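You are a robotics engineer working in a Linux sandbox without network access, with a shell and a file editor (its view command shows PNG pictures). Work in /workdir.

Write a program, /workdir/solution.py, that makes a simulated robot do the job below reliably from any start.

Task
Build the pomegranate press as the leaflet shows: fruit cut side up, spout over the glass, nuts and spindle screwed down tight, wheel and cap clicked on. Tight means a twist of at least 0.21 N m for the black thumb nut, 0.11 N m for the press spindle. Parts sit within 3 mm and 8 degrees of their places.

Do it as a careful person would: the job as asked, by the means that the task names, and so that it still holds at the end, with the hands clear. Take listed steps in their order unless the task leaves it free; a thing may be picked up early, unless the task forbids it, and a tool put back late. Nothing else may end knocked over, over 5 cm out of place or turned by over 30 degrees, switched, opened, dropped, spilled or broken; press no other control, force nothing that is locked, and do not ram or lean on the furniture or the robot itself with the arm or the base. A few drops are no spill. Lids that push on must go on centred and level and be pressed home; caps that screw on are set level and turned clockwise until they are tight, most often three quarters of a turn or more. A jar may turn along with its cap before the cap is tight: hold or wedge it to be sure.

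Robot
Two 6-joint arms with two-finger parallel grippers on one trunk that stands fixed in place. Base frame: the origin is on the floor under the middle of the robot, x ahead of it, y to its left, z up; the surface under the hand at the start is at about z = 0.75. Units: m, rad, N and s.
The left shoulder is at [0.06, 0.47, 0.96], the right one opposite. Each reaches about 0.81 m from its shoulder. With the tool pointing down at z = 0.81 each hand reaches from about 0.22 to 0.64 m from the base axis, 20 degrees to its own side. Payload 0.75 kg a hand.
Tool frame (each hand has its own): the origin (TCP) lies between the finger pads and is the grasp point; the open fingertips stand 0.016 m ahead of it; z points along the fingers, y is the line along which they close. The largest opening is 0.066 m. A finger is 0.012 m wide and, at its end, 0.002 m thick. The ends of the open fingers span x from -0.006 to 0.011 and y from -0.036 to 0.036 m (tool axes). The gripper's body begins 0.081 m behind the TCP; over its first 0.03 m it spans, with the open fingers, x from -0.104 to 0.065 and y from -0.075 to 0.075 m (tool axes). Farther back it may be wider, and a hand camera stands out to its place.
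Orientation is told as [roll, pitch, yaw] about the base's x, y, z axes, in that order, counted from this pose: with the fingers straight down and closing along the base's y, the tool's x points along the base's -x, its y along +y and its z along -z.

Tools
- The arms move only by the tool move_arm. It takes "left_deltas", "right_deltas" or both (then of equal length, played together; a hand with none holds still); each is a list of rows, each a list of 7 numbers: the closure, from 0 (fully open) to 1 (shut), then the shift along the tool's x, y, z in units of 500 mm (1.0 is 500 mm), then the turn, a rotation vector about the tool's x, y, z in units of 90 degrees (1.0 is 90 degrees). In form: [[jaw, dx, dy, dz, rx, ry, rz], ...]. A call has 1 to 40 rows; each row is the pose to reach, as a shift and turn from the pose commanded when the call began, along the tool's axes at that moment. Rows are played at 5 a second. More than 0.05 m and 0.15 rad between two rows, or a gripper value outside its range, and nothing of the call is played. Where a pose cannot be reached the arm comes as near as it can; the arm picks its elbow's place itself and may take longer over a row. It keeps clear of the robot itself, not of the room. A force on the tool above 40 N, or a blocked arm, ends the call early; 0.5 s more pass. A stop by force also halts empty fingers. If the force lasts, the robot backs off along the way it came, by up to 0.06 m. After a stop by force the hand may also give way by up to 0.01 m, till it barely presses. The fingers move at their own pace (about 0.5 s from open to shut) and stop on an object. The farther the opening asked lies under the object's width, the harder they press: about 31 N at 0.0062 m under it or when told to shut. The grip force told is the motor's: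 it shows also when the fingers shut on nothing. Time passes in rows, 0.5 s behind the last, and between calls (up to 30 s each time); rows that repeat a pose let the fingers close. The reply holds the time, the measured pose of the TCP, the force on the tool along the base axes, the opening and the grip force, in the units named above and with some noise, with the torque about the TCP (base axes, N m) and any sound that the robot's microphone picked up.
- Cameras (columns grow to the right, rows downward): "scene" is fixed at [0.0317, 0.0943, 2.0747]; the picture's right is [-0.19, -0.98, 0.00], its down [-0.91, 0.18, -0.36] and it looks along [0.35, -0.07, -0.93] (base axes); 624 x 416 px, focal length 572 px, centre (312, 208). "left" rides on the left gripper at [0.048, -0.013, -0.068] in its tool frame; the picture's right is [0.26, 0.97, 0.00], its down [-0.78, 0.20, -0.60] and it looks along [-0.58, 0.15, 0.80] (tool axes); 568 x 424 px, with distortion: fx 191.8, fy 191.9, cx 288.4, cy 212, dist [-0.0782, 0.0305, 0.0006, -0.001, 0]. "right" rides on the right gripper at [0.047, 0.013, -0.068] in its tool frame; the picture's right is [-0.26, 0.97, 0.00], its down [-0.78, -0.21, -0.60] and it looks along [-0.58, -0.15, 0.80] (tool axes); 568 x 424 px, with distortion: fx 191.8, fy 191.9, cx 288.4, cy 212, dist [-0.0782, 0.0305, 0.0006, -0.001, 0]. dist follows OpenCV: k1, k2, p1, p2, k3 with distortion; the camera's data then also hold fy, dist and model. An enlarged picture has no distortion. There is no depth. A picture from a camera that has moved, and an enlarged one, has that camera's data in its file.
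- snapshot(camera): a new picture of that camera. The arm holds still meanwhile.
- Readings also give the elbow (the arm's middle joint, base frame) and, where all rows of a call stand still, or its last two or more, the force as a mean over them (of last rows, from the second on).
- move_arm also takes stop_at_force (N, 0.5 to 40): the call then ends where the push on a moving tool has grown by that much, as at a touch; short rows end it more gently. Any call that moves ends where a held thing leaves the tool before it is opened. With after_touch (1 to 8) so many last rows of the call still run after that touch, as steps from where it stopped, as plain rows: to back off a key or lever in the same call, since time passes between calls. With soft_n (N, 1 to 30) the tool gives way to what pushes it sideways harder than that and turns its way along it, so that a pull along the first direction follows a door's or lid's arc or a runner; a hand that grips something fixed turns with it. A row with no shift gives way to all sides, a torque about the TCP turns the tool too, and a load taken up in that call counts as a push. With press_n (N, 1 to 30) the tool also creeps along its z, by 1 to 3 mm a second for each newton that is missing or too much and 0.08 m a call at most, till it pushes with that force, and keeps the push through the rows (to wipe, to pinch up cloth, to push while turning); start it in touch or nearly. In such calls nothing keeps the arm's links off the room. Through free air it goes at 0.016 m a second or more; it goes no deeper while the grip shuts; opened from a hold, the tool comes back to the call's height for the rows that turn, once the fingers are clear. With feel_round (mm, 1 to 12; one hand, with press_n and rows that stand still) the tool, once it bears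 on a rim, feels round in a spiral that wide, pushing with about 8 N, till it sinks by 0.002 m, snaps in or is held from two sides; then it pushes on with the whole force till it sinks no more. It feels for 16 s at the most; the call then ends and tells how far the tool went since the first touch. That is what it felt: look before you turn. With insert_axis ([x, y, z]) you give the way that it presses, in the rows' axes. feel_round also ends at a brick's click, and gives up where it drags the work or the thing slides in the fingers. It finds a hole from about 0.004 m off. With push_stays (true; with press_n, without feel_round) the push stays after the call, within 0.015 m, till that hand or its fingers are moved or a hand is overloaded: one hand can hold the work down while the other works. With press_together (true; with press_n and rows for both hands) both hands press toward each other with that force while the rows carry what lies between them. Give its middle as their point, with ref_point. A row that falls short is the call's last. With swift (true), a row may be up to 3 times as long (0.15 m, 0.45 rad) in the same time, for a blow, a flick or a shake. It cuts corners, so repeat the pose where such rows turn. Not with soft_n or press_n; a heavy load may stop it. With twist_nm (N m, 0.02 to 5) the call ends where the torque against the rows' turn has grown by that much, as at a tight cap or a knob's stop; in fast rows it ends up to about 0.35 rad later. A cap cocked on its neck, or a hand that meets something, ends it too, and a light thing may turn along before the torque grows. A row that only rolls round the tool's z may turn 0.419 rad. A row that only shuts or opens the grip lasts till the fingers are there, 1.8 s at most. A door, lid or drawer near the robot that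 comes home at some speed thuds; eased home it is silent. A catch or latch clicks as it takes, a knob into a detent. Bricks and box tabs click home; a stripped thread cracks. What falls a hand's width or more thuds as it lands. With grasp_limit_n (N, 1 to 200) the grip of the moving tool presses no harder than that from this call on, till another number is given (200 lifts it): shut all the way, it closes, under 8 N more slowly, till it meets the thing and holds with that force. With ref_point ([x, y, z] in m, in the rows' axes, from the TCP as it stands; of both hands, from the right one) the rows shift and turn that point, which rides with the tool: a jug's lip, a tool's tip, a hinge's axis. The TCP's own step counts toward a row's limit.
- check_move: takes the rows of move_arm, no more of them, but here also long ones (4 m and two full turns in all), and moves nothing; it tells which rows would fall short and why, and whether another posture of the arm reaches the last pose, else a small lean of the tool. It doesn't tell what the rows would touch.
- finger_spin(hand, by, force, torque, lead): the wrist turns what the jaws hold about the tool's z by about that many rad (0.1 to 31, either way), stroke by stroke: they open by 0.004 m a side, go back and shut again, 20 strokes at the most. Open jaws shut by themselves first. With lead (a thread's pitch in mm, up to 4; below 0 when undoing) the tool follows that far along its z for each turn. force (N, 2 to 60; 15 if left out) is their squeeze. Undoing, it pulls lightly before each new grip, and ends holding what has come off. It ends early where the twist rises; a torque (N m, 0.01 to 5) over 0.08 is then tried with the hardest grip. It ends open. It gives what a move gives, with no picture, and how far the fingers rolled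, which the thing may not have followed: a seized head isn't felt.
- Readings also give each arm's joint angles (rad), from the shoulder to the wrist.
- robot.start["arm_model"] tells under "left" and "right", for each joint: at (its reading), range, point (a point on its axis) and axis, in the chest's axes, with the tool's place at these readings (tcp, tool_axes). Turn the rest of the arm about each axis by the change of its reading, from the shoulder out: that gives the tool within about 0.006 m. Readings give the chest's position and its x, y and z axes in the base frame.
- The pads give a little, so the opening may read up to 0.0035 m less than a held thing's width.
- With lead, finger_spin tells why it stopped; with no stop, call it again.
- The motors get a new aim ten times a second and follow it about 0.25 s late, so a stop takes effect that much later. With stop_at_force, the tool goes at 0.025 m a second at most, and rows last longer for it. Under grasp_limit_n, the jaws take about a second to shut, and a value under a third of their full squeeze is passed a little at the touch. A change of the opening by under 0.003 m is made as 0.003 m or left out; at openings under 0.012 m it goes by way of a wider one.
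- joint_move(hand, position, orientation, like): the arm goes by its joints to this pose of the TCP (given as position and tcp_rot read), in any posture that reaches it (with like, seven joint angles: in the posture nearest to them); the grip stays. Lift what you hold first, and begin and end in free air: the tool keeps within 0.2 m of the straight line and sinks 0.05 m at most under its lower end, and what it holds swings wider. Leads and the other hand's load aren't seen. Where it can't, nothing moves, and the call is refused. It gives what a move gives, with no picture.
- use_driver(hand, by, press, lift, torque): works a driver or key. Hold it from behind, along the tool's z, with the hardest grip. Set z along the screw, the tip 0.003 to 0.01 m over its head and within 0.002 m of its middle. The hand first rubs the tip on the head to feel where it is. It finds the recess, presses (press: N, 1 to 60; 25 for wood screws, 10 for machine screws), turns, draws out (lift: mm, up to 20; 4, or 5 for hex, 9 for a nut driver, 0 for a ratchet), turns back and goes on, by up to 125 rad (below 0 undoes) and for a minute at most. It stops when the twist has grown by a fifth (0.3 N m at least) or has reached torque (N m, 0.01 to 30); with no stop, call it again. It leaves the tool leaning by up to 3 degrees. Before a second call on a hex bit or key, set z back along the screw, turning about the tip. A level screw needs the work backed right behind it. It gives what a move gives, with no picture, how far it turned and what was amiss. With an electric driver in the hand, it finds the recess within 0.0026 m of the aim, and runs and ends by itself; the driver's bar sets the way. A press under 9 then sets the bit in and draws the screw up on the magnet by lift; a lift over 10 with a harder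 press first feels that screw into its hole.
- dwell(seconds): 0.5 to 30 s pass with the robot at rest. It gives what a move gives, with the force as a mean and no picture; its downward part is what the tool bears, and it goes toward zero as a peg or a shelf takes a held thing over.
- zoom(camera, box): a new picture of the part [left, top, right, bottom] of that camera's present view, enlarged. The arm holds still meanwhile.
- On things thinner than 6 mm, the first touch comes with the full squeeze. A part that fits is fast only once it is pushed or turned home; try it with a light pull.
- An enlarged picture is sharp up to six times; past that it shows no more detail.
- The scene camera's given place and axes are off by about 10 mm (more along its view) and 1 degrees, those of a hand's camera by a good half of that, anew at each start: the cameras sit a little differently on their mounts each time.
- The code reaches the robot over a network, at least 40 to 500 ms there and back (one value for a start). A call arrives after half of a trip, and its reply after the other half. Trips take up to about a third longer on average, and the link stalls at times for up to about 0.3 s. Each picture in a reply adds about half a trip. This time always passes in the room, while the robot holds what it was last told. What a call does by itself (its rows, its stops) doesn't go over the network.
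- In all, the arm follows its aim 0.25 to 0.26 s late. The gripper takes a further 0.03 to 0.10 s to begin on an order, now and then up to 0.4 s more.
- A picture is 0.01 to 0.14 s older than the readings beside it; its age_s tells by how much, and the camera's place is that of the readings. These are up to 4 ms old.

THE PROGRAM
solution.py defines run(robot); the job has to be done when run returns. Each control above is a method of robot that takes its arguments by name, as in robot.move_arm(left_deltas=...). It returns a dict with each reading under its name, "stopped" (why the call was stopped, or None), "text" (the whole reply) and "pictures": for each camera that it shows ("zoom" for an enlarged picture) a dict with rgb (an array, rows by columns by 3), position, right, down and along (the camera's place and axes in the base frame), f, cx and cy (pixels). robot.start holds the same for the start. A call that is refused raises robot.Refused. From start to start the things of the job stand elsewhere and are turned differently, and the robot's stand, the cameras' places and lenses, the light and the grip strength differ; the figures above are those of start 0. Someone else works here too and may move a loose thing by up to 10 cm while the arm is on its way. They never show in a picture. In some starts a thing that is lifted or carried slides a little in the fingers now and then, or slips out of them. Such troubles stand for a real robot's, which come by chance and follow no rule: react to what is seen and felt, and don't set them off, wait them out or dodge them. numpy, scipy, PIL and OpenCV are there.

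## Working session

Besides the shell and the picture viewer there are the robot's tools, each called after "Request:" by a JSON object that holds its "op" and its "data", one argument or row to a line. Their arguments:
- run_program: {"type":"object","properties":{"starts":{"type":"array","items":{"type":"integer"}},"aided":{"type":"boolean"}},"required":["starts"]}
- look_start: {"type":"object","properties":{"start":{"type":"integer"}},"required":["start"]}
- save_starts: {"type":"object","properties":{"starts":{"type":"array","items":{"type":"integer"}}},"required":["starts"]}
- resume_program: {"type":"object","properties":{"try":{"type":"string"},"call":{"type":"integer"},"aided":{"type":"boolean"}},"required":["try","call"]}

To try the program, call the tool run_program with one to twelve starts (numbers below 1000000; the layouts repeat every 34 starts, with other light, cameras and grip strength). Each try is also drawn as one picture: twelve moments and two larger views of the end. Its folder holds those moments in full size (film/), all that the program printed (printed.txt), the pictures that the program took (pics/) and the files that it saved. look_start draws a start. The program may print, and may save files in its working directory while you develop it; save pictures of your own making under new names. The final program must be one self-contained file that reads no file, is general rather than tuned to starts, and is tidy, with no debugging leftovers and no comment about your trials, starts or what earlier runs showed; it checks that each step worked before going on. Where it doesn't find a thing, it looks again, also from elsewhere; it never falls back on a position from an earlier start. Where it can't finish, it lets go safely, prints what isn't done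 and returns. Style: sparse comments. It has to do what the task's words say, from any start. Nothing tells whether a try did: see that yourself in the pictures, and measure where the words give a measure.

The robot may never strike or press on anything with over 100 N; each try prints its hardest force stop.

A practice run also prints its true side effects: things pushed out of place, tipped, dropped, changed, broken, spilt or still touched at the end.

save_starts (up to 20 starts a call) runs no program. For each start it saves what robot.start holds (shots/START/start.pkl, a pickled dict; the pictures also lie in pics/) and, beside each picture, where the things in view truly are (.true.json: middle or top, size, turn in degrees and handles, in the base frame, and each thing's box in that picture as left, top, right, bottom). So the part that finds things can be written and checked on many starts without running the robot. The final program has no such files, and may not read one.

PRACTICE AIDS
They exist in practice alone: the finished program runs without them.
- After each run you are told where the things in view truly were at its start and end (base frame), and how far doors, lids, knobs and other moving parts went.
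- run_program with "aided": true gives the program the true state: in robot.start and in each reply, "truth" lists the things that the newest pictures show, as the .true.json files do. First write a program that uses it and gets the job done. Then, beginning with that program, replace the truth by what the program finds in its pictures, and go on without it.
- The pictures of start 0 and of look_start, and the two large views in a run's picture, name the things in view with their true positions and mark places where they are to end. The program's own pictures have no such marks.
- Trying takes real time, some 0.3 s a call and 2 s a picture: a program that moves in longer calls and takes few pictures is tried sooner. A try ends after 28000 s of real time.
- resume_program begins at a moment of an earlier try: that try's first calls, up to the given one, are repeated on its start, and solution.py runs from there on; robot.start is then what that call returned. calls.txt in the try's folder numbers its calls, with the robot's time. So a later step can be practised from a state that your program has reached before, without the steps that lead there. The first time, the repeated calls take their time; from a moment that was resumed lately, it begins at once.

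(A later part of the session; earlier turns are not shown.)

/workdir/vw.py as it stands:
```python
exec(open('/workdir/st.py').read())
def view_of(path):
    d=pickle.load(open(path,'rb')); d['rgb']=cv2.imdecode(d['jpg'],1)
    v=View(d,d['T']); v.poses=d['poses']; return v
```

```bash
cd /workdir; cat src/k_job.py src/j2_fit.py
```

```text
# ---------------------------------------------------------------- the job

class Seat:
    """A part's place on the base, and how far above where it is let go it begins to engage (mm).

    `over` names the parts on which it is centred, wherever they have come to sit; a `loose` seat does not centre it.
    A part that clicks on rests `click` too high till it is pressed home. The parts that it `bars` can't be got at after it.
    """

    def __init__(self, name, at, rise, over=(), loose=False, thread=None, click=0, bars=()):
        self.name, self.at, self.rise = name, np.array(at) * MM, rise * MM
        self.over, self.loose, self.thread, self.click, self.bars = over, loose, thread, click * MM, list(bars)
        self.guides, self.part, self.slack = [], None, max(2.8, rise / 30) * MM
        self.steps = self.setbacks = 0

    def pose(self):
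        centres = [thing.pose[:2, 3] for thing in self.guides] + [self.at[:2]]
        return frame((*np.mean(centres, 0), self.at[2]))

    def start(self):
        """Where the part is let go: in its place, at the start of its thread or on its catch."""
        return raised(self.pose(), self.thread.travel if self.thread else self.click)

    @property
    def ringed(self):
        """Those of the guides that lie free till this part is round them."""
        return [thing for thing in self.guides if thing.seat.rise == 0]

    @property
    def herded(self):
        """Those of the guides that stand loose on the axis of the press."""
        return [thing for thing in self.guides if thing.seat.loose and not self.at[:2].any()]

    @property
    def tender(self):
        """The things that a part which feels for its way would push about."""
        return self.ringed + [t for thing in self.guides for inner in thing.seat.ringed for t in (inner, thing)]

    def is_filled(self):
        if self.part.parent is None or any(norm(thing.pose[:2, 3] - self.at[:2]) > 2.7 * MM for thing in self.ringed):
            return False
        return norm(self.part.pose[:2, 3] - self.at[:2]) < 3.5 * MM


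def seats():
    return [Seat("glass", (0, RING_Y, 15.8), 4.2, loose=True),
            Seat("strainer", (0, RING_Y, 45.8), 12, ["glass"], loose=True),
            Seat("pan", (0, 0, 72), 7),
            Seat("disc", (0, 0, 76), 7, ["pan"]),
            Seat("fruit", (0, 0, 85), 0, ["disc"], loose=True),
            Seat("basket", (0, 0, 76), 36, ["disc", "fruit"], loose=True),
            Seat("plate", (0, 0, 112), 14.2, ["basket"], loose=True),
            *[Seat("column", (x, 0, 15.8), 176.4) for x in (-ROD_X, ROD_X)],
            Seat("crossbar", (0, 0, 155.8), 36.4, bars=["plate"]),
            *[Seat("washer", (x, 0, 169.8), 22.4) for x in (-ROD_X, ROD_X)],
            *[Seat("nut", (x, 0, 173.8), 10.9, thread=Thread(7.5, 1.25, 0.3)) for x in (-ROD_X, ROD_X)],
            Seat("spindle", (0, 0, 144), 28, ["crossbar"], thread=Thread(10.2, 1.7, 0.18)),
            Seat("wheel", (0, 0, 198), 9, ["crossbar"], click=2),
            Seat("cap", (0, 0, 212.4), 4.8, ["wheel"], click=1.4)]


class Builder(Fastener):
    """Works through the leaflet's steps."""

    def __init__(self, robot):
        super().__init__(robot)
        self.to_do, self.done, self.sited = seats(), [], False

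    def candidates(self, seat):
        """The thing that sits badly in a seat, or else the loose ones that fit it."""
        things = [t for t in self.named(seat.name) if t.parent is not self.base or t.seat is seat]
        if all(t.T is None for t in things):
            self.search(things[0])
        things = [t for t in things if t.parent is self.base] or [t for t in things if t.T is not None]
        for thing in things:
            self.examine(thing)
            if thing.name in REVERSIBLE and lies(thing.T):
                self.choose_top(thing)
        return things

    def plan(self, seat):
        """The thing for a seat, the way to take it, and the spot where it changes hands or grip, if it has to."""
        random = np.random.default_rng(seat.steps)

        def best(source, target):
            ways = carries(self.arms, source, target)
            return sorted(ways, key=lambda way: way.price + 0.3 * seat.setbacks * random.normal())[:1]

        goal, options = self.base.T @ seat.start(), []
        ends = {t: (self.source(t), self.stances(t, goal, seat.rise + HOVER + 2 * MM, True)) for t in self.candidates(seat)}
        for thing, (source, target) in ends.items():
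            options += [(way.price, thing, way, None) for way in best(source, target)]
        for thing, (source, target) in ends.items():
            for near, enough in ((MIDDLE, 4.5), (thing.T[:2, 3], 7), (goal[:2, 3], 9)):
                for spot in self.spots(thing, near) if all(option[0] > enough for option in options) else ():
                    stop = self.stances(thing, spot, 0.02)
                    for way in best(source, stop):
                        onward = min([20 + 20 * norm(spot[:2, 3] - MIDDLE)] + [other.price for other in best(stop, target)])
                        options.append((1.3 + max(way.price, onward) + 0.3 * min(way.price, onward), thing, way, spot))
        if not options:
            loose = [thing for thing in ends if thing.parent is None]
            if loose and not any(self.clear_round(thing) for thing in loose):
                loose[0].lose("cannot be taken where it seems to be")
            raise Trouble(f"no way is found to bring the {seat.name} to its place")
        log(f"plan {seat.name} {sorted((round(float(o[0]), 1), o[3] is None) for o in options)[:4]}")  #DBG
        return min(options, key=lambda option: option[0])[1:]

    def install(self, seat):
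        """Does the next piece of work on a seat; tells whether its part is in place for good."""
        seat.guides = [self.named(name)[0] for name in seat.over]
        if seat.part is not None and seat.part.parent is self.base:
            return self.screw_down(seat.part, seat) if seat.thread else self.click_on(seat.part, seat)
        while seat.bars and seat.setbacks < 2:
            self.true_up(self.named(seat.bars[-1])[0])
            seat.bars.pop()
        for thing in self.named(seat.name):
            if thing.T is not None and thing.kind is not KINDS[seat.name]:
                self.turn_over(thing)
                return False
        thing, way, spot = self.plan(seat)
        if spot is not None:
            self.move_over(way, thing, spot)
            return False
        self.pick(way.arm, thing, way.grip)
        thing.seat, seat.part, way.arm.clicked = seat, None, False
        self.fit_in(way.arm, seat, way.turn)
        self.put(way.arm, self.base)
        clicked = bool(seat.click) and way.arm.clicked
        excess = self.inspect(way.arm, thing, seat.pose() if clicked else seat.start())
        if not clicked and (abs(excess) > seat.slack or not self.centre(way.arm, thing, way.grip)):
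            raise Trouble(f"the {thing.name} does not sit right")
        seat.part = thing
        return clicked or not (seat.click or seat.thread)

    def click_on(self, thing, seat):
        arm = self.push_home(thing)
        excess = self.inspect(arm, thing, seat.pose())
        if not arm.clicked and excess > seat.click / 2:
            seat.part = thing if excess < seat.click + seat.slack else None
            raise Trouble(f"the {thing.name} has not clicked on")
        return True

    def step(self):
        self.let_go()
        if self.rack is None:
            return self.get_bearings()
        begun = any(t.seat is self.to_do[0] and t.parent is self.base for t in self.things)
        if self.done and not begun and not self.done[-1].is_filled():
            self.done[-1].part = None
            self.to_do.insert(0, self.done.pop())
        self.take_stock()
        if self.to_do[0].setbacks < 3:
            self.account_for([thing for thing in self.things if thing.dropped or not self.sited])
        too_far = self.headroom(self.base.T) < 0 and all(t.parent is not self.base for t in self.named("column"))
        self.sited = not too_far and (self.sited or self.to_do[0].setbacks > 2 or not self.shut_in(self.base.T))
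        if not self.sited:
            self.sited = self.bring_base_nearer()
        elif not begun and self.to_do[0].steps < 12 and self.fetch_forward():
            return
        elif self.install(self.to_do[0]):
            self.done.append(self.to_do.pop(0))

    def build(self):
        while self.to_do and self.to_do[0].setbacks < 7 and self.to_do[0].steps < 20:
            seat = self.to_do[0]
            seat.steps += 1
            try:
                self.step()
            except (Trouble, self.robot.Refused) as trouble:
                print(f"Setback with the {seat.name}: {trouble}")
                log("TROUBLE", trouble)  #DBG
                seat.setbacks += 1
            checkpoint(self)  #DBG

    def unload(self):
        """Lowers whatever is still held till it bears on something, and opens the hand."""
        for arm in self.arms:
            if arm.held is not None:
                self.sink(arm, raised(arm.T, TABLE - apply(arm.T, arm.load())[:, 2].min()), 0, 0.006, stop_at_force=18)
                self.put(arm, None)

    def stand_back(self):
        for action in (self.let_go, self.unload, self.make_room):
            try:
                action()
            except (Trouble, self.robot.Refused) as trouble:
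                print(f"While standing back: {trouble}")


def run(robot):
    builder = Builder(robot)
    try:
        builder.build()
    finally:
        builder.stand_back()
    undone = [seat for seat in builder.done if not seat.is_filled()] + builder.to_do
    if undone:
        print("Not done:", ", ".join(seat.name for seat in undone))
    else:
        print("The press is built.")


# ---------------------------------------------------------------- fitting parts into their seats

FLOAT = 2.2 * MM


class Fitter(Mover):
    """Lowers parts into their seats on the press and checks how they sit."""

    def vantage(self, arm, T, near):
        """Joint readings over a pose of the tool that show the most of the press next to some obstacles; and those points."""
        shape, _ = self.assembly(self.base)
        eye = apply(inv(self.base.T), apply(T, arm.mount[:3, 3]) + 0.03 * UP)
        points = shape.edges(eye, 2 * MM)[0]
        gaps = np.maximum(distances(apply(self.base.T, points), near, False), 0)
        keep = np.flatnonzero(gaps < gaps.min() + 0.06)
        keep = keep[~shape.hides(points[keep], eye)]
        points, weights = apply(self.base.T, points[keep]), np.exp((gaps[keep].min() - gaps[keep]) / 0.018)
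        over = self.above(arm, T, 0)
        obstacles, options, steps = self.obstacles(), [(-1, over)], np.linspace(-0.044, 0.044, 5)
        for shift in itertools.product(steps, steps, (0.015, 0.04)):
            q = arm.readings(shifted(T, shift), over)
            if q is not None and all(clearance(arm, p, obstacles, arm.opening, arm.load()) > gap
                                     for p, gap in ((q, 0.01), ((q + over) / 2, 0.004))):
                local, lens = apply(inv(arm.tool(q)), points), arm.mount[:3, 3]
                hidden = fingers(arm.opening, 2).hides(local, lens) | Posed(arm.held.kind.shape, arm.held.pose).hides(local, lens)
                options.append((weights[arm.covers(local) & ~hidden].sum() / weights.sum() - 4 * norm(shift), q))
        _, q = max(options, key=lambda option: option[0])
        log(f"  vantage {_:.2f} {(arm.tool(q) - T)[:3, 3] * 1e3}")  #DBG
        return q, points[weights > 0.3]

    def fit_in(self, arm, seat, turn):
        """Lowers the held thing into its seat; where it stays on a rim, it measures anew and tries a little aside."""
        thing = arm.held

        def tool(height):
            return shifted(self.base.T @ seat.start() @ frame(R=rz(turn)), UP * height + aside) @ inv(thing.pose)

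        for attempt, radius in enumerate((0, 0, 0, 0.9, 0.9, 0.9)):
            aside = radius * MM * heading(2.1 * attempt)
            q, focus = self.vantage(arm, tool(seat.rise + HOVER), thing.obstacles(tool(seat.rise) @ thing.pose))
            self.travel(arm, q, gap=0.006 if attempt else 0.01)
            views = [self.sight_held(arm), arm.look(focus, 1.3)]
            self.sight_press(arm, views=views)
            for other in seat.tender if attempt else ():
                self.watch(arm, other, views[1])
                if not other.seat.is_filled():
                    raise Trouble(f"the {other.name} has been pushed aside")
            arm.line(arm.tool(self.above(arm, tool(seat.rise + HOVER), 0.011)), 0.012)
            arm.line(tool(seat.rise + HOVER), 0.012)
            self.sight_held(arm)
            arm.settle(tool(seat.rise + 1.5 * MM), thing.pose[:3, 3], rise=HOVER)
            probe(self, arm, "over")  #DBG
            if self.lower(arm, seat, tool):
                return
            probe(self, arm, "stuck")  #DBG
            self.lift(arm, tool(seat.rise + HOVER + 4 * MM))
        raise Trouble(f"the {thing.name} does not go into its place")

    def watch(self, arm, thing, view):
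        """Notices when a thing that lies free on the press has been pushed aside."""
        play = 1.5 if thing.seat.rise else 3
        fit = self.sight(arm, thing, [play, play, 0.4], [0.3, 0.3, 2 if thing.kind.symmetry else 0.01], view)
        if fit.score > 0.35 and fit.count > 40:
            thing.pose = level(inv(self.base.T) @ fit.T, thing.pose[2, 3])
        log(f"watched {thing.name} at {thing.pose[:3, 3] * 1e3} {truly(self, thing)}")  #DBG

    def lower(self, arm, seat, tool):
        """Takes the held thing from just over its seat down into it; tells whether it has got there."""
        rim = min(seat.rise, 7 * MM)
        entry, least = seat.rise - rim, max(0.62 * rim, 2.3 * MM)
        if rim and self.sink(arm, tool(entry), 0 if entry else 2 * MM, 0.003) > least:
            if seat.tender:
                self.sink(arm, tool(entry), 2 * MM, 0.003)
            else:
                self.press(arm, 3, feel_round=3)
            spare = tool(entry)[2, 3] + least - arm.T[2, 3]
            if spare < 0 or not seat.tender and self.has_yielded(arm, spare):
                return False
        for height in np.arange(0.011, entry - 4 * MM, 8 * MM)[::-1] if seat.tender else ():
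            self.sink(arm, tool(height + 1.5 * MM), 0, 0.003)
            arm.settle(tool(height), arm.held.pose[:3, 3], tries=3)
        end, within = (FLOAT, 2.8 * MM) if seat.loose else (self.leeway(arm, tool), np.clip(seat.rise / 3, 3 * MM, 7.5 * MM))
        if entry and not self.slide_down(arm, tool(end), within):
            return False
        if seat.loose:
            self.float_to(arm, tool(0), arm.held.pose[:3, 3])
        return True

    def has_yielded(self, arm, spare):
        """Tells whether the held thing has turned in the fingers, or slid up by more than `spare`, instead of going in."""
        fit = self.sight(arm, arm.held, [1, 0.5, 1], [1, 3, 1], pivot=arm.T @ frame((0, 0, 0.01)))
        log(f"  yielded {(fit.T[2, 3] - arm.held.T[2, 3]) * 1e3:.1f} spare {spare * 1e3:.1f}")  #DBG
        return fit.score < 0.2 or tilt_of(fit.T) > 15 * DEG or fit.T[2, 3] - arm.held.T[2, 3] > spare

    def leeway(self, arm, tool):
        """How far the held thing has to slide down its rod by itself, for the fingers to keep off the unfastened parts."""
        loose = np.vstack([t.obstacles() for t in self.assembly(self.base)[1] if t.name in UNFASTENED])
        tips = finger_points(arm.held.kind.ajar)
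        return next((h for h in np.arange(15) * 3 * MM if distances(apply(tool(h), tips), loose).min() > 7 * MM), 0.045)

    def float_to(self, arm, goal, point):
        """Shifts the held thing just clear of what it is to rest on, so as not to drag that along."""
        if arm.T[2, 3] < goal[2, 3] + FLOAT / 2:
            arm.settle(raised(arm.T, goal[2, 3] + FLOAT - arm.T[2, 3]), point, within=2 * MM, slack=FLOAT / 2, tries=3)
        arm.settle(raised(goal, FLOAT), point, slack=FLOAT / 2, tries=7)

    def slide_down(self, arm, goal, within):
        """Goes on down as long as it gets anywhere, since a stop by force may be only the joints' friction."""
        height, depth = arm.T[2, 3] - goal[2, 3], 1.5 * MM
        while height > 2 * MM:
            before, height = height, self.sink(arm, goal, depth, 0.006, stop_at_force=22)
            if height < within or before - height < 2 * MM or depth > 4 * MM:
                return height < within
            depth += 0 if arm.reply["stopped"] else 4 * MM
        return True

    def press(self, arm, force, **options):
        rows, down = [[arm.jaw, 0, 0, 0, 0, 0, 0]] * 12, [float(v) for v in -UP @ arm.T[:3, :3]]
        arm.took(self.robot.move_arm(**{arm.side + "_deltas": rows}, press_n=force, insert_axis=down, **options))
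        log(f"  press {force} at {(inv(self.base.T) @ arm.T)[:3, 3] * 1e3} {arm.force} {said(arm.reply)[:170]}")  #DBG

    def push_home(self, thing):
        """Presses on a thing's top with the shut fingertips, harder each time, till it snaps in."""
        stances, options = self.stances(thing, thing.T, 0.012, True), []
        for arm, tilt, azimuth in itertools.product(self.arms, TILTS[:7], azimuths(thing, 1)):
            tip = np.array([3.4 + 5 * np.sign(tilt), 0, 15.5]) * MM
            pose = hand_pose((0, 0, thing.kind.top), azimuth, tilt, tip)
            options.append((stances.price(arm, pose) + 2 * abs(tilt), arm, pose, tip))
        price, arm, pose, tip = min(options, key=lambda option: option[0])
        if price == math.inf:
            raise Trouble(f"no hand can press on the {thing.name}")
        self.travel(arm, self.lookout(arm, thing.T @ pose, 0.03, thing))
        self.find_close(arm, thing)
        arm.set_jaw(0, 200)
        goal, arm.clicked = level(thing.T, thing.T[2, 3]) @ pose, False
        arm.line(arm.tool(self.above(arm, goal, 0.014)), 0.012)
        arm.line(raised(goal, HOVER), 0.012)
        arm.settle(raised(goal, 1.0 * MM), tip, rise=HOVER)
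        for force in (10, 16, 22, 28):
            if not arm.clicked and norm(arm.stray(goal, tip)[:2]) < 3.5 * MM:
                self.press(arm, force)
        self.lift(arm, raised(goal, 0.012))
        arm.set_jaw(FULL_OPENING)
        return arm

    def inspect(self, arm, thing, wanted):
        """Measures a thing that has been let go on the press; tells how much higher than wanted it sits."""
        rise = np.clip(thing.obstacles()[:, 7].max() + 0.05 - arm.T[2, 3], 0, 0.025)
        self.come_to(arm, self.lookout(arm, arm.T, rise, thing))
        thing.pose = level(frame(wanted[:3, 3], thing.pose[:3, :3]), wanted[2, 3])
        view, turn = self.aim(arm, thing, 8 * MM), 3 if thing.kind.symmetry else 0.01
        others = [t for t in self.assembly(self.base, [thing])[1] if {t.name, thing.name} <= UNFASTENED]
        self.sight_press(arm, views=[view], skip=[thing, *others])
        fit = self.sight(arm, thing, [2, 2, 2], [1.5, 1.5, turn], view)
        if fit.score < 0.2:
            raise Trouble(f"the {thing.name} is not seen in its place")
        thing.T = fit.T
        excess = thing.pose[2, 3] - wanted[2, 3] if tilt_of(thing.pose) < 5 * DEG else math.inf
        log(f"seen {thing.name} {mmdeg(offset(wanted, thing.pose))[:3]} tilt {tilt_of(thing.pose) / DEG:.1f}")  #DBG
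        if abs(excess) < thing.seat.slack:
            thing.pose = level(thing.pose, wanted[2, 3])
            thing.T = self.sight(arm, thing, [1.5, 1.5, 0.3], [0.2, 0.2, turn], view).T
            thing.pose = level(thing.pose, wanted[2, 3])
        log(f"seated {thing.name} {excess * 1e3:.1f} yaw {thing.askew() / DEG:.1f} at {thing.pose[:3, 3] * 1e3} {truly(self, thing)}")  #DBG
        for other in others:
            if other in thing.seat.herded or other.name in ("strainer", "pan"):
                self.watch(arm, other, view if other in thing.seat.herded else None)
        return excess

    def centre(self, arm, thing, grip):
        """Shifts and turns a thing that has play in its seat till it is in the middle; tells whether it sits well.

        It first herds what lies loose within or round it back to the middle.
        """
        seat = thing.seat
        for _ in range(3):
            gap = seat.pose()[:2, 3] - thing.pose[:2, 3]
            strays = [other for other in seat.herded if norm(other.pose[:2, 3]) > 1.7 * MM]
            centred = norm(gap) < 1.3 * MM and norm(thing.pose[:2, 3] - seat.at[:2]) < 1.8 * MM
            if (centred or not seat.loose) and abs(thing.askew()) < 3 * DEG and not strays:
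                break
            goal = self.base.T @ nudged(thing.pose, np.r_[gap, 0, 0, 0, -thing.askew()])
            pushes = [-(3 if other.seat.ringed else 2) * MM * unit(other.pose[:2, 3]) for other in strays]
            detours = [self.base.T @ frame((*push, seat.at[2]), thing.pose[:3, :3]) for push in pushes]
            self.reach_round(arm, thing, grip)
            self.close_on(arm, thing, grip)
            for T in detours + [goal]:
                self.float_to(arm, T @ inv(thing.pose), thing.pose[:3, 3] if seat.loose else (0, 0, 0.01))
            self.put(arm, self.base)
            if abs(self.inspect(arm, thing, seat.start())) > seat.slack:
                return False
        straight = abs(thing.askew()) < min(4 + seat.setbacks, 7) * DEG
        return straight and norm(thing.pose[:2, 3] - seat.at[:2]) < (2.6 if seat.loose else 3.5) * MM

    def true_up(self, thing):
        """Looks whether a thing on the axis, or what stands round it, has been pushed aside since, and centres it again."""
        seat, easiest = thing.seat, self.easiest_grip(thing)
        if easiest is None:
            raise Trouble(f"no hand can get at the {thing.name}")
        arm, grip = easiest
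        self.travel(arm, self.lookout(arm, thing.T @ grip_pose(thing.kind, *grip), 0.05, thing))
        flat = abs(self.inspect(arm, thing, seat.start())) < seat.slack
        aside = any(norm(t.pose[:2, 3]) > 2.6 * MM for t in (thing, *seat.herded))
        if not flat or aside and not self.centre(arm, thing, grip):
            raise Trouble(f"the {thing.name} no longer sits right")
```

```bash
cd /workdir; cat runs/064_start181/printed.txt | head -30; sed -n 335,362p runs/064_start181/calls.txt | cut -c1-400; cat pv.py; ls runs/064_start181; ls runs/064_start181/pics | tail -40
```

```text
Setback with the pan: the left arm has fallen short of its way
Setback with the pan: row 1 steps farther than a row can; nothing moved
Setback with the pan: row 1 steps farther than a row can; nothing moved
Setback with the pan: row 1 steps farther than a row can; nothing moved
Setback with the pan: row 1 steps farther than a row can; nothing moved
Setback with the pan: row 1 steps farther than a row can; nothing moved
Setback with the pan: row 1 steps farther than a row can; nothing moved
While standing back: row 1 steps farther than a row can; nothing moved
While standing back: row 1 steps farther than a row can; nothing moved
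While standing back: row 1 steps farther than a row can; nothing moved
Not done: pan, disc, fruit, basket, plate, column, column, crossbar, washer, washer, nut, nut, spindle, wheel, cap
335 626.0 s move_arm
336 627.7 s move_arm
337 629.0 s move_arm
338 630.3 s move_arm
339 632.2 s move_arm
340 633.5 s move_arm
341 634.8 s move_arm
342 636.3 s move_arm
343 638.0 s move_arm
344 646.6 s move_arm
345 649.0 s move_arm
346 649.4 s zoom
347 651.5 s zoom
348 652.1 s zoom
349 656.5 s move_arm
350 658.6 s move_arm
351 659.0 s zoom
352 660.6 s move_arm
353 662.0 s move_arm
exec(open('/workdir/vw.py').read())
import json
def pic(run,n):
    d=json.load(open(f'/workdir/runs/{run}/pics/{n:03d}_zoom.json')); d['rgb']=cv2.imread(f'/workdir/runs/{run}/pics/{n:03d}_zoom.png')[...,::-1].copy(); return d
def pose_of(d):
    U,_,V=np.linalg.svd(np.c_[d['right'],d['down'],d['along']]); return frame(d['position'],U@V)
def over(run,ns):
    ps=[pic(run,n) for n in ns]; cx=max(p['cx'] for p in ps); cy=max(p['cy'] for p in ps)
    W=int(max(cx-p['cx'] for p in ps))+624; H=int(max(cy-p['cy'] for p in ps))+416; im=np.zeros((H,W,3),np.uint8)
    for p in ps: x,y=int(cx-p['cx']),int(cy-p['cy']); im[y:y+416,x:x+624]=p['rgb']
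    return View(dict(rgb=im,f=ps[0]['f'],cx=cx,cy=cy),pose_of(ps[0]))
calls.txt
film
film.png
pics
printed.txt
solution.py
355_zoom.json
355_zoom.png
356_zoom.json
356_zoom.png
360_zoom.json
360_zoom.png
361_zoom.json
361_zoom.png
362_zoom.json
362_zoom.png
363_zoom.json
363_zoom.png
364_zoom.json
364_zoom.png
365_zoom.json
365_zoom.png
366_zoom.json
366_zoom.png
367_zoom.json
367_zoom.png
368_zoom.json
368_zoom.png
369_zoom.json
369_zoom.png
370_zoom.json
370_zoom.png
371_zoom.json
371_zoom.png
375_zoom.json
375_zoom.png
376_zoom.json
376_zoom.png
388_zoom.json
388_zoom.png
389_zoom.json
389_zoom.png
391_zoom.json
391_zoom.png
394_zoom.json
394_zoom.png
```

```bash
cd /workdir; cat src/h_cell.py src/i_skills.py
```

```text
# ---------------------------------------------------------------- the workplace

TRUNK = np.array([[0, 0, 0.18, 0.7, 0, 0, 0, 0.85, 1, 0]] + [[0.06, y, 0, 0, 0.1, 0, 0, 1.04, 1, 0] for y in (-0.47, 0.47)])
PARTS = ["glass", "strainer", "pan", "disc", "fruit", "basket", "plate", "column", "column", "crossbar",
         "washer", "washer", "nut", "nut", "spindle", "wheel", "cap"]
UNFASTENED = set(PARTS[:7])


class Cell:
    """Knows the arms, the cameras and where the things are."""

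    def __init__(self, robot):
        self.robot = robot
        self.arms = [Arm(robot, side) for side in HANDS]
        self.camera = FixedCamera(robot.start["pictures"]["scene"])
        self.calibration = Calibration([*self.arms, self.camera])
        self.base = Thing("base")
        self.things = [self.base]
        self.clutter, self.rack, self.ground = TRUNK, None, None

    def obstacles(self, *without):
        standing = [t for t in self.things if t.T is not None and t.holder is None and t not in without]
        return np.vstack([self.clutter] + [t.obstacles() for t in standing])

    def rest(self, arm):
        """Joint readings off to the side, and farther round where the hand would be right before the scene camera."""
        T = hand_pose((0.15, -0.62 * arm.sign, 1.08), -0.9 * arm.sign, 0)
        return arm.readings(T) - (0.45 * (norm((self.camera.nominal - T)[:3, 3]) < 0.5), 0, 0, 0, 0, 0)

    def park(self, arm):
        if norm(arm.q - self.rest(arm)) > 0.1:
            self.travel(arm, self.rest(arm), False)

    def travel(self, arm, goal, alone=True, **options):
        for other in self.arms:
            if alone and other is not arm:
                self.park(other)
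        legs = route(arm, arm.q, goal, self.obstacles(), arm.opening, arm.load(), **options)
        if legs is None:
            raise Trouble(f"no free way for the {arm.side} arm")
        arm.follow(legs)

    def make_room(self):
        for arm in self.arms:
            up = lifted(arm, arm.q, 1.06) or [arm.q]
            arm.follow([up, list(np.linspace(up[-1], self.rest(arm), 40))])

    def viewpoints(self, arm, place, marks):
        """Joint readings, well above everything near a place, from which the hand's camera shows these marks."""
        random, found, hand = np.random.default_rng(1), [], fingers(FULL_OPENING, 3)
        for _ in range(4000):
            point = place + random.uniform((-0.26, -0.22, 0.25), (0, 0.22, 0.32))
            T = hand_pose(point, random.uniform(-2.2, 2.2), random.uniform(-35, 50) * DEG)
            q = arm.readings(T) if 0.28 < point[0] < 0.6 else None
            if q is None or q[2] < 0.6 or abs(q[3]) > 1.3 or abs(q[5]) > 2.6 or q[4] < 0.4:
                continue
            local = apply(inv(arm.camera(q)[0]), marks)
            if (np.abs(local[:, :2]) < (0.95, 0.75) * local[:, 2:]).all():
                if hand.hides(apply(inv(T), marks), arm.mount[:3, 3]).mean() < 0.1:
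                    found.append(q)
        return [q for q in found[:200] if clearance(arm, q, self.obstacles(), FULL_OPENING) > 0.04]

    def sight_base(self, arm):
        calibration, place = self.calibration, len(self.calibration.places) - 1
        T, doubt = calibration.places[place], calibration.doubt(arm, arm.q, place)
        blur = 2 * norm(doubt[:3]).max()
        view = arm.look(np.vstack([apply(T, BASE.corners) + d for d in np.r_[np.eye(3), -np.eye(3)] * blur]), 1.05)
        doubt = np.c_[doubt, spread(3, 0.7)]
        fit = locate_in_depth([(view, arm.blockers())], BASE, T, root(doubt @ doubt.T), range(-24, 25, 8))
        keep(view, [(BASE, fit.T)], "cal")  #DBG
        log(f"sight {arm.side} score {fit.score:.2f} n {fit.count} surprise {fit.surprise:.1f} {mmdeg(offset(T, fit.T))}")  #DBG
        if fit.score < 0.38 or fit.count < 60:
            return False
        calibration.add(arm, arm.q, place, view, fit)
        self.base.T = calibration.places[place]
        return True

    def sight_fingers(self, arm):
        shape = Shape(*fingers(arm.opening).solids[::2], *finger_windows(arm.opening))
        view = arm.look(apply(arm.T, [(x, y, z) for x in (-0.01, 0.02) for y in (-0.045, 0.045) for z in (-0.015, 0.02)]))
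        fit = locate_in_depth([(view, ())], shape, arm.T, 2 * self.calibration.doubt(arm, arm.q, None), range(-9, 10, 3))
        keep(view, [(shape, fit.T)], "fingers")  #DBG
        log(f"fingers {arm.side} score {fit.score:.2f} n {fit.count} surprise {fit.surprise:.1f} {mmdeg(offset(arm.T, fit.T))}")  #DBG
        if fit.score > 0.38:
            self.calibration.add(arm, arm.q, None, view, fit)
        return fit.score > 0.38

    def calibrate(self, arm, views=7):
        """Looks at the base from the postures that tell the most about the arm's errors."""
        calibration, done, fingers_seen = self.calibration, 0, 0
        options = self.viewpoints(arm, self.base.T[:3, 3], apply(self.base.T, self.base.kind.skin[::9]))

        def worth(q):
            C, target, J = calibration.chain_of(arm, q, len(calibration.places) - 1)
            far = norm(C[:3, 3] - target[:3, 3]) / 0.3
            J = np.linalg.solve(spread(0.5 * far ** 2, 0.15 * far), J)
            return np.linalg.slogdet(np.eye(6) + J @ calibration.covariance @ J.T)[1] - 0.2 * norm(q - arm.q)

        for _ in range(min(views + 5, len(options))):
            q = options.pop(max(range(len(options)), key=lambda k: worth(options[k])))
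            self.travel(arm, q, gap=0.035)
            done += self.sight_base(arm)
            if done >= 3 and fingers_seen < 3:
                fingers_seen += self.sight_fingers(arm)
            if done == views:
                return calibration.weed()
        raise Trouble(f"the {arm.side} camera does not find the base")

    def get_bearings(self):
        self.make_room()
        view = overview(self.robot, self.camera)
        fit = find_base(TopView(view))
        if fit is None:
            raise Trouble("the base is not to be seen")
        self.calibration.new_place(fit.T)
        self.calibration.add(self.camera, None, len(self.calibration.places) - 1, view, fit)
        self.base.T = self.calibration.places[-1]
        for arm in self.arms:
            self.calibrate(arm)
        self.rack = Thing("rack", level(find_rack(self.look_over()).T))
        self.things += [self.rack] + [Thing(name) for name in PARTS]
        for name, seats in RACK_SEATS.items():
            for thing, at in zip(self.named(name), seats):
                thing.mount(self.rack, frame(np.array(at) * MM))

    def named(self, name):
        return [thing for thing in self.things if thing.name == name]

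    def look_over(self):
        for arm in self.arms:
            self.park(arm)
        view = overview(self.robot, self.camera)
        keep(view, [], "over")  #DBG
        return TopView(view)

    def assembly(self, carrier, skip=()):
        """The shape of the base or the rack with all that sits on it, and those things."""
        things = [t for t in self.things if t.parent is carrier and t not in skip]
        return Shape(*carrier.kind.shape.solids, *[Posed(t.kind.shape, t.pose) for t in things]), things

    def follow_up(self, top, carrier, finder):
        """Notices when the base or the rack has been moved."""
        shape, _ = self.assembly(carrier)
        fit = top.fit(shape, level(carrier.T), shift=3, turn=1)
        log(f"  {carrier.name} {fit.score:.2f} {mmdeg(offset(level(carrier.T), fit.T))}")  #DBG
        anew = finder(top) if fit.score < 0.4 else None
        if anew is not None:
            anew = top.fit(shape, level(anew.T), shift=3, turn=1)
            log(f"  {carrier.name} anew {anew.score:.2f} {mmdeg(offset(level(carrier.T), anew.T))}")  #DBG
            fit = anew if anew.score > fit.score + 0.1 else fit
        move = offset(carrier.T, fit.T)
        if fit.score > 0.3 and (norm(move[:2]) > 5 * MM or abs(move[5]) > 2 * DEG):
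            carrier.T = level(fit.T)

    def look_down(self, place, marks, earlier=()):
        """A picture of marks round a place by a hand's camera, from another side than the earlier ones, or None."""
        known = [t for t in self.things if t.T is not None]
        core = place + [0.06 * heading(a) for a in range(6)]

        def worth(option):
            C = option[0].camera(option[1])[0]
            hidden = np.any([t.kind.shape.hides(apply(inv(t.T), core), apply(inv(t.T), C[:3, 3])) for t in known], 0)
            apart = min([0.2] + [norm(C[:3, 3] - view.eye) for view in earlier])
            return unit(C[:3, 3] - place)[2] - C[2, 2] - hidden.mean() + 6 * apart

        options = [(arm, q) for arm in self.arms for q in self.viewpoints(arm, np.r_[place[0] + 0.1, place[1], TABLE], core)[:40]]
        if not options:
            return None
        arm, q = max(options, key=worth)
        self.travel(arm, q, gap=0.035)
        view = arm.look(place + marks)
        keep(view, [], "search")  #DBG
        return view

    def found_at(self, thing, T):
        thing.T = T
        middles = np.insert(self.clutter[:, :2], 2, thing.middle[2], 1)
        self.clutter = self.clutter[distances(middles, thing.obstacles(), False) > 0.015]

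    def search(self, thing):
        """Looks for a thing with the hands' cameras, first where it was lost and where the table is hidden from above."""
        eye, known = self.camera.nominal[:3, 3], [t for t in self.things if t.T is not None]
        behind = [level(t.T)[:3, 3] + 0.11 * unit((t.T[:3, 3] - eye) * (1, 1, 0)) for t in (self.base, self.rack)]
        last = [] if thing.lost_at is None else [np.r_[thing.lost_at[:2], TABLE]]
        for place in last + behind + [np.array([x, y, TABLE]) for x in (0.5, 0.33) for y in (0.35, 0.05, -0.25)]:
            view = self.look_down(place, [0.15 * heading(a) for a in range(6)])
            if view is not None:
                top = TopView(view)
                for found in survey(top, [thing], known, None, 2) or survey(top, [thing], known, self.base, 2):
                    return self.found_at(thing, found.T)
        thing.mirages = []
        if not (thing.dropped and thing.name not in RODS and self.seek_tumbled(thing)):
            raise Trouble(f"the {thing.name} is not to be seen")

    def seek_tumbled(self, thing):
        """Looks from three sides whether a thing has come to rest at a slant below where it fell."""
        known = [t for t in self.things if t.T is not None]
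        blockers, supports = [(t.kind.shape, t.T) for t in known], np.vstack([t.obstacles() for t in known])
        fall, views = thing.lost_at - np.arange(0, 0.4, 0.005)[:, None] * UP, []
        place = fall[np.argmax(distances(fall, supports) < 0.015)]
        while len(views) < 3 and None not in views:
            views.append(self.look_down(place, [0.07 * heading(a) for a in range(6)], views))
        for T in () if None in views else locate_tumbled([(view, blockers) for view in views], thing.kind, place):
            log(f"  tumbled {thing.name} {apply(T, thing.kind.top / 2 * UP) * 1e3} tilt {tilt_of(T) / DEG:.0f} to {bearing(T) / DEG:.0f}")  #DBG
            if -0.008 < distances(apply(T, thing.kind.skin), supports).min() < 0.008:
                self.found_at(thing, T)
                return True
        return False

    def take_stock(self):
        """Finds the loose parts anew; one that is hidden from above is taken to be where it was last seen."""
        top = self.look_over()
        self.follow_up(top, self.base, find_base)
        self.follow_up(top, self.rack, find_rack)
        loose = [t for t in self.things if t.name in PARTS and t.parent is None]
        known = [t for t in self.things if t not in loose]
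        found, hidden = survey(top, loose, known), top.cover([t for t in known if t is not self.rack])
        pairs = [(1 if old.T is None else norm(offset(old.T, new.T)[:3]), old, new)
                 for old in loose for new in found if old.name == new.name]
        for _, old, new in sorted(pairs, key=lambda pair: pair[0]):
            if old in loose and new in found:
                if old.T is None or not lies(new.T) or norm(apply(inv(old.T) @ new.T, new.kind.skin) - new.kind.skin).max() > 0.012:
                    old.T = new.T
                loose.remove(old)
                found.remove(new)
        for thing in loose:
            if thing.T is not None and hidden[top.cover([thing], 0)].sum() < 0.25 * top.cover([thing], 0).sum():
                thing.lost_at, thing.T = thing.middle, None
            if thing.T is None:
                self.seek_aloft(top, thing)
            log(f"not found {thing.name} {thing.T is not None}")  #DBG
        self.clutter = np.vstack([TRUNK, find_clutter(top, [t for t in self.things if t.T is not None])])
        self.ground = Ground(top)

    def account_for(self, things):
        for thing in things:
            if thing.T is None:
                self.search(thing)

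    def seek_aloft(self, top, thing):
        """Looks whether a lost thing has fallen into one of its seats, or onto the board of the base or the rack."""
        places = [(self.rack, frame(np.array(at) * MM)) for at in RACK_SEATS.get(thing.name, ())]
        places += [(self.base, thing.seat.start())] if thing.seat else []
        others = [t for t in self.things if t.T is not None]
        for parent, pose in places:
            if not any(t.name == thing.name and norm(offset(t.T, parent.T @ pose)[:3]) < 0.01 for t in others):
                score = top.fit(thing.kind.shape, parent.T @ pose, others, turn=3.0 if thing.kind.symmetry else 0.0).score
                log(f"  in seat {thing.name} {parent.name} {score:.2f}")  #DBG
                if score > 0.42:
                    return thing.mount(parent, pose)
        for deck in (self.rack, self.base):
            for found in survey(top, [thing], others, deck):
                thing.T = found.T
                return

    def blockers(self, arm, *skip):
        return arm.blockers() + [(t.kind.shape, t.T) for t in self.things if t.T is not None and t not in skip]

    def aim(self, arm, thing, margin):
        corners = apply(thing.T, thing.kind.skin)
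        return arm.look(np.vstack([corners + d for d in np.r_[np.eye(3), -np.eye(3)] * margin]), 1.05)

    def sight(self, arm, thing, shift, turn, view=None, pivot=None):
        """Fits a thing to a picture of the hand's camera; shift and turn tell how sure its pose is, about a pivot."""
        view = view or self.aim(arm, thing, 2.5 * max(shift) * MM)
        pivot = frame(apply(thing.T, (0, 0, thing.kind.at))) if pivot is None else pivot
        doubt = lever(pivot[:3, 3], thing.T[:3, 3]) @ spread(shift, turn, pivot[:3, :3])
        blockers = self.blockers(arm, thing)
        fit = locate([(view, blockers)], thing.kind.shape, thing.T, doubt)
        if fit.score < 0.5:
            wider = locate_widely(view, blockers, thing.kind.shape, thing.T, 4 * doubt)
            log(f"  wider {fit.score:.2f} {wider.score:.2f} n {fit.count} {wider.count} {mmdeg(offset(fit.T, wider.T))}")  #DBG
< truncated lines 275-402 >
... sigma = [(view, view.steeliness(2.5))], np.array([5 * MM, 5 * MM, 1.5 * MM, 8 * DEG, 6 * DEG])
            fit = match_metal(sights, kind, centre, sigma)
            for yaw in centre[3] + np.arange(4) * math.pi / 2 if thing.name == "spindle" else ():
                other = match_metal(sights, kind, [*centre[:3], yaw, 5 * DEG], sigma * (1.6, 1.6, 1, 4, 1))
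                fit = other if other.score > fit.score + 0.02 else fit
        else:
            yaws = centre[3] + math.pi * np.arange(1 if thing.name in REVERSIBLE else 2)
            blockers, foot = self.blockers(arm, thing), frame((*thing.middle[:2], TABLE))
            fit = locate_fallen(view, blockers, kind, thing.middle, yaws)
            upright = locate([(view, blockers)], kind.shape, foot, spread([8, 8, 1.5], [0.3, 0.3, 0.01]))
            log(f"  upright instead {upright.score:.2f} {fit.score:.2f}")  #DBG
            if upright.score > max(fit.score + 0.15, 0.45):
                thing.T = level(upright.T, upright.T[2, 3])
                return math.inf
        keep(view, [(kind.shape, fit.T)], thing.name)  #DBG
        log(f"  lying {thing.name} score {fit.score:.2f} tilt {tilt_of(fit.T) / DEG:.0f} {mmdeg(offset(before, fit.T))}")  #DBG
        if fit.score < 0.3:
            thing.lose()
        thing.T = fit.T
        return norm(apply(fit.T, (0, 0, kind.at)) - centre[:3]) + 0.02 * abs(wrap(bearing(fit.T) - centre[3]))

    def examine(self, thing):
        """Looks closely at a thing that seems to lie on its side, since that and its direction are hard to tell from afar."""
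        arm = min(self.arms, key=lambda arm: norm(arm.shoulder - thing.middle))
        q = self.overlook(arm, thing, arm.q) if lies(thing.T) else arm.q
        if q is not arm.q:
            self.travel(arm, q)
            self.find_close(arm, thing)

    def grasp(self, arm, thing, grip):
        """Looks closely at a thing and brings the open fingers round it."""
        if arm.jaw > 0:
            arm.set_jaw(FULL_OPENING)
        for _ in range(2):
            goal = thing.T @ grip_pose(thing.kind, *grip)
            over = thing.obstacles()[:, 7].max() - goal[2, 3] + 0.022
            self.travel(arm, self.lookout(arm, goal, over + 0.015 + 0.03 * max(lean_of(goal), 0), thing))
            if self.find_close(arm, thing) < 0.012 and self.has_room(arm, thing.T @ grip_pose(thing.kind, *grip)):
                return self.reach_round(arm, thing, grip)
            if self.source(thing).price(arm, grip_pose(thing.kind, *grip)) == math.inf:
                break
        raise Trouble(f"the {thing.name} has shifted")

    def reach_round(self, arm, thing, grip):
        goal, aside = thing.T @ grip_pose(thing.kind, *grip), run_in(thing, thing.T)
        over, entry = thing.obstacles()[:, 7].max() - goal[2, 3] + 0.022, shifted(goal, aside)
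        arm.set_jaw(thing.kind.ajar if thing.parent is self.base else thing.kind.open)
        self.come_to(arm, self.above(arm, entry, over - 0.002))
        if norm(arm.stray(entry, (0, 0, 0))[:2]) > 6 * MM and arm.readings(raised(entry, over - 0.008), arm.q) is not None:
            arm.line(raised(entry, over - 0.008))
        arm.settle(raised(entry, arm.T[2, 3] - entry[2, 3]), within=1.0 * MM, slack=4 * MM, tries=3)
        if aside.any():
            arm.line(entry, 0.008)
        arm.line(raised(goal, 1.0 * MM), 0.008)
        arm.settle(goal, within=0.8 * MM, slack=1.2 * MM, tries=4)

    def seize(self, arm, thing, grip):
        """Shuts the fingers; tells whether they hold the thing."""
        kind, play = thing.kind, (15 if grip[3] else 5) * MM
        arm.set_jaw(0, kind.force)
        if not max(kind.width - play, 0.4 * kind.width) < arm.opening < kind.width + play:
            return False
        thing.mount(arm)
        thing.pose[1, 3] -= apply(thing.pose, rz(grip[0]) @ (0, grip[2] * kind.aside, kind.bulge if grip[3] else kind.at))[1]
        arm.held, arm.gripped, arm.as_taken = thing, arm.opening, thing.pose.copy()
        return True

    def close_on(self, arm, thing, grip):
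        if not self.seize(arm, thing, grip):
            self.release(arm, thing)
            raise Trouble(f"the fingers did not close on the {thing.name}")

    def pick(self, arm, thing, grip):
        log(f"pick {thing.name} {arm.side} az {grip[0] / DEG:.0f} tilt {grip[1] / DEG:.0f} {grip[2]}")  #DBG
        rise = self.rise_of(thing)
        self.grasp(arm, thing, grip)
        self.close_on(arm, thing, grip)
        self.lift(arm, raised(arm.T, rise))

    def lift(self, arm, goal):
        """Goes up to a pose, and on till the readings show that it has got there."""
        arm.line(goal, 0.008)
        if goal[2, 3] - arm.T[2, 3] > 3 * MM:
            arm.settle(goal, within=3 * MM, slack=3 * MM, tries=3)

    def rise_of(self, thing):
        """How far a thing has to go straight up to come free."""
        if thing.parent is self.rack:
            return (0.045 if thing.name == "column" else 0.008) + HOVER
        return 0.012 if thing.parent is None else max(thing.seat.start()[2, 3] + thing.seat.rise - thing.pose[2, 3], 0) + HOVER

    def withdraw(self, arm, thing):
        height = thing.obstacles()[:, 7].max() + 0.022
        for T in (raised(arm.T, max(height - arm.T[2, 3], 0.005)), raised(arm.T, 0.012)):
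            if arm.readings(T, arm.q) is not None:
                return arm.line(T, 0.012)

    def sight_held(self, arm, insist=True):
        thing = arm.held
        view = self.aim(arm, thing, 8 * MM)
        turn = [3, 3, 2.5] if thing.kind.aside else [1, 3, 1.5]
        fit = self.sight(arm, thing, [1.5, 0.5, 1.5], turn, view, arm.T @ frame((0, 0, 0.01)))
        if fit.score > 0.2:
            thing.T = fit.T
        elif insist:
            raise Trouble(f"the {thing.name} does not sit in the fingers as it should")
        return view

    def put(self, arm, parent):
        thing, arm.held = arm.held, None
        thing.mount(parent)
        self.release(arm, thing)

    def release(self, arm, thing):
        arm.set_jaw(thing.kind.ajar)
        arm.relax()
        self.withdraw(arm, thing)
        self.open_up(arm)

    def open_up(self, arm):
        """Raises the empty hand till its fingers have room to open fully, and opens it."""
        swept = apply(arm.T, np.vstack([finger_points(opening) for opening in np.linspace(arm.opening, FULL_OPENING, 6)]))
        rise = next((h for h in np.arange(12) * 0.01 if distances(swept + h * UP, self.obstacles()).min() > 2 * MM), 0)
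        if rise:
            arm.follow([lifted(arm, arm.q, arm.T[2, 3] + rise) or [arm.q]], 0.012)
        arm.set_jaw(FULL_OPENING)

    def sink(self, arm, goal, depth, speed, **options):
        """Lowers the tool toward `depth` under the goal; tells how far above the goal it has stayed."""
        leg = arm.leg(arm.q, raised(goal, -depth))
        if leg is None:
            raise Trouble("the way down is out of reach")
        arm.follow([leg], speed, free=False, **options)
        log(f"  sink {mmdeg(-arm.stray(goal, (0, 0, 0.01)))}")  #DBG
        return arm.T[2, 3] - goal[2, 3]

    def set_down(self, arm, T, measure=True):
        """Stands the held thing on the table."""
        thing = arm.held
        self.travel(arm, self.above(arm, raised(T, 0.012) @ inv(thing.pose), 0.015))
        if measure and not lies(T):
            self.sight_held(arm, False)
        goal = T @ inv(thing.pose)
        if not self.has_room(arm, goal):
            raise Trouble(f"the {thing.name} has turned too far in the fingers to be set down there")
        arm.line(raised(goal, 5 * MM), 0.012)
        self.sink(arm, goal, 3.5 * MM, 0.003)
        self.put(arm, None)
        thing.T = thing.T if lies(T) else level(thing.T)

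    def spots(self, thing, near, avoid=None, count=10):
        """Free poses on the table for a thing, well apart, and as near to a point as may be."""
        step = 4 * MM
        grid = np.stack(np.meshgrid(np.arange(0.2, 0.7, step), np.arange(-0.5, 0.6, step), indexing="ij"), -1)
        points = np.c_[grid.reshape(-1, 2), np.full(grid[..., 0].size, TABLE)]
        others = self.obstacles(thing) if avoid is None else np.vstack([self.obstacles(thing), avoid])
        others[:, 6] = 0
        inland, bare = self.ground(points)
        room = np.float32(np.min([distances(points, others, False), inland + 0.004, bare + 0.014], 0).reshape(grid.shape[:2]))
        attitudes, found = resting_poses(thing), []
        for T in attitudes:
            footprint = np.zeros((81, 81), np.uint8)
            for skin in thing.kind.skins:
                cv2.fillConvexPoly(footprint, cv2.convexHull(np.int32(apply(T, skin)[:, 1::-1] / step + 40.5)), 1)
            free = cv2.erode(room, footprint, borderValue=0)
            price = np.where(free > 0.015, norm(grid - near[:2]) + 3 * np.maximum(0.04 - free, 0), np.inf)
            for _ in range(max(count // len(attitudes), count // 3)):
                if price.min() < np.inf:
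                    spot = grid[np.unravel_index(price.argmin(), price.shape)]
                    found.append(shifted(T, (*spot, 0)))
                    price[norm(grid - spot) < 0.045] = np.inf
        return found

    def stances(self, thing, T, rise, seat=False):
        return Stances(thing, T, rise, self.obstacles(thing), seat)

    def source(self, thing):
        return self.stances(thing, thing.T, self.rise_of(thing), thing.parent is self.base)

    def easiest_grip(self, thing):
        """The arm and the grip by which a thing is best taken where it is, or None."""
        source = self.source(thing)
        options = [(price, (arm, (azimuth, *hold))) for hold, arm in itertools.product(holds(thing, thing.T), self.arms)
                   for price, azimuth in source.options(arm, hold)]
        return min(options, key=lambda option: option[0], default=(0, None))[1]

    def choose_top(self, thing):
        """Counts that end of a lying tube as its top at which it is the easier to take."""
        def effort(T):
            source = self.stances(thing, T, self.rise_of(thing))
            usable = [hold for hold in holds(thing, T) if abs(hold[0]) < 65 * DEG]
            return min([math.inf] + [price for hold in usable for arm in self.arms for price, _ in source.options(arm, hold)])

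        thing.T = min(thing.T, thing.T @ thing.kind.flip, key=effort)

    def move_over(self, carry, thing, spot):
        self.pick(carry.arm, thing, carry.grip)
        self.set_down(carry.arm, spot @ frame(R=rz(carry.turn)))

    def meeting(self, giver, taker, azimuth):
        """Joint readings at which one hand holds out its thing's far end to the other, and the grip for that end."""
        thing, obstacles, options = giver.held, self.obstacles(), []
        places = itertools.product((0.34, 0.4, 0.46), (-0.1, 0, 0.1), (0.93, 1.0, 1.07, 1.14))
        for place, roll, side in itertools.product(places, np.arange(12) * math.tau / 12, (-1, 1)):
            T, grip = frame(place, rx(giver.sign * math.pi / 2) @ rz(roll)), (side * math.pi / 2 - azimuth, 0, 1, 0)
            goal = T @ thing.kind.flip @ grip_pose(KINDS[thing.name], *grip)
            stations = (giver, T @ inv(thing.pose)), (taker, goal @ frame(-0.07 * UP)), (taker, goal)
            stations = [(arm, arm.readings(pose)) for arm, pose in (*stations, (giver, stations[0][1] @ frame(-0.06 * UP)))]
            if all(q is not None and clearance(arm, q, obstacles, FULL_OPENING) > 0.03 for arm, q in stations):
                price = sum(strain(q) + 0.2 * abs(q[5]) for _, q in stations) + 5 * place[2]
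                options.append((price, stations[0][1], stations[1][1], grip))
        if not options:
            raise Trouble("the hands cannot meet")
        return min(options, key=lambda option: option[0])[1:]

    def turn_over(self, thing):
        """Takes a thing that stands on its head and passes it to the other hand, which takes it by its top."""
        easiest, kind = self.easiest_grip(thing), KINDS[thing.name]
        if easiest is None:
            self.clear_round(thing)
            raise Trouble(f"the upturned {thing.name} cannot be taken")
        giver, grip = easiest
        taker = self.arms[giver is self.arms[0]]
        self.pick(giver, thing, grip)
        offer, wait, grip = self.meeting(giver, taker, grip[0])
        self.travel(giver, offer)
        self.travel(taker, wait, alone=False)
        for distance in (0.035, 0):
            fit = self.sight(taker, thing, [4, 4, 4], [2, 2, 2])
            thing.T = fit.T if fit.score > 0.25 else thing.T
            goal = thing.T @ kind.flip @ grip_pose(kind, *grip) @ frame(-distance * UP)
            taker.line(goal, 0.008)
            taker.settle(goal, within=1 * MM, tries=3)
        taken = self.seize(taker, thing, grip)
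        if taken:
            giver.held, thing.kind, thing.pose = None, kind, thing.pose @ kind.flip
            taker.as_taken = thing.pose
        empty = giver if taken else taker
        empty.set_jaw(FULL_OPENING)
        for arm in self.arms:
            arm.read(empty.reply)
            arm.relax()
        empty.line(empty.T @ frame(-0.06 * UP), 0.012)
        if not taken:
            raise Trouble(f"the {taker.side} hand did not get hold of the {thing.name}")

    def put_away(self, arm):
        """Leaves the held thing on a free spot; one that has rolled far in the fingers is left for the table to right."""
        thing = arm.held
        places = arm.T[:2, 3], MIDDLE - (0, 0.15 * arm.sign), MIDDLE - (0, 0.35 * arm.sign)
        for (measure, pose), near in itertools.product(((True, thing.pose), (False, arm.as_taken)), places):
            thing.pose, options = pose, []
            tips, obstacles = apply(inv(pose), finger_points(thing.kind.open)), self.obstacles()
            for spot, turn in itertools.product(self.spots(thing, near), np.arange(0, math.tau, thing.kind.symmetry or 15 * DEG)):
                spot = spot @ frame(R=rz(turn))
                gap = max(0.0, TABLE + 0.5 * MM - apply(spot, tips)[:, 2].min())
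                if gap < 0.012:
                    price = Stances(thing, raised(spot, gap), 0.02, obstacles).price(arm, inv(pose))
                    options.append((price + gap / MM, raised(spot, gap)))
            price, spot = min(options, key=lambda option: option[0], default=(math.inf, None))
            if price < math.inf:
                return self.set_down(arm, spot, measure)
        raise Trouble(f"there is no place to put the {thing.name} down")

    def let_go(self):
        """Gets both hands empty and up from the things."""
        for arm in self.arms:
            if arm.held is None and arm.jaw > 0:
                arm.set_jaw(min(arm.opening + 0.01, FULL_OPENING))
                arm.relax()
                arm.follow([lifted(arm, arm.q, max(1.0, arm.T[2, 3])) or [arm.q]])
                arm.set_jaw(FULL_OPENING)
        for arm in self.arms:
            if arm.held is not None:
                self.put_away(arm)
```

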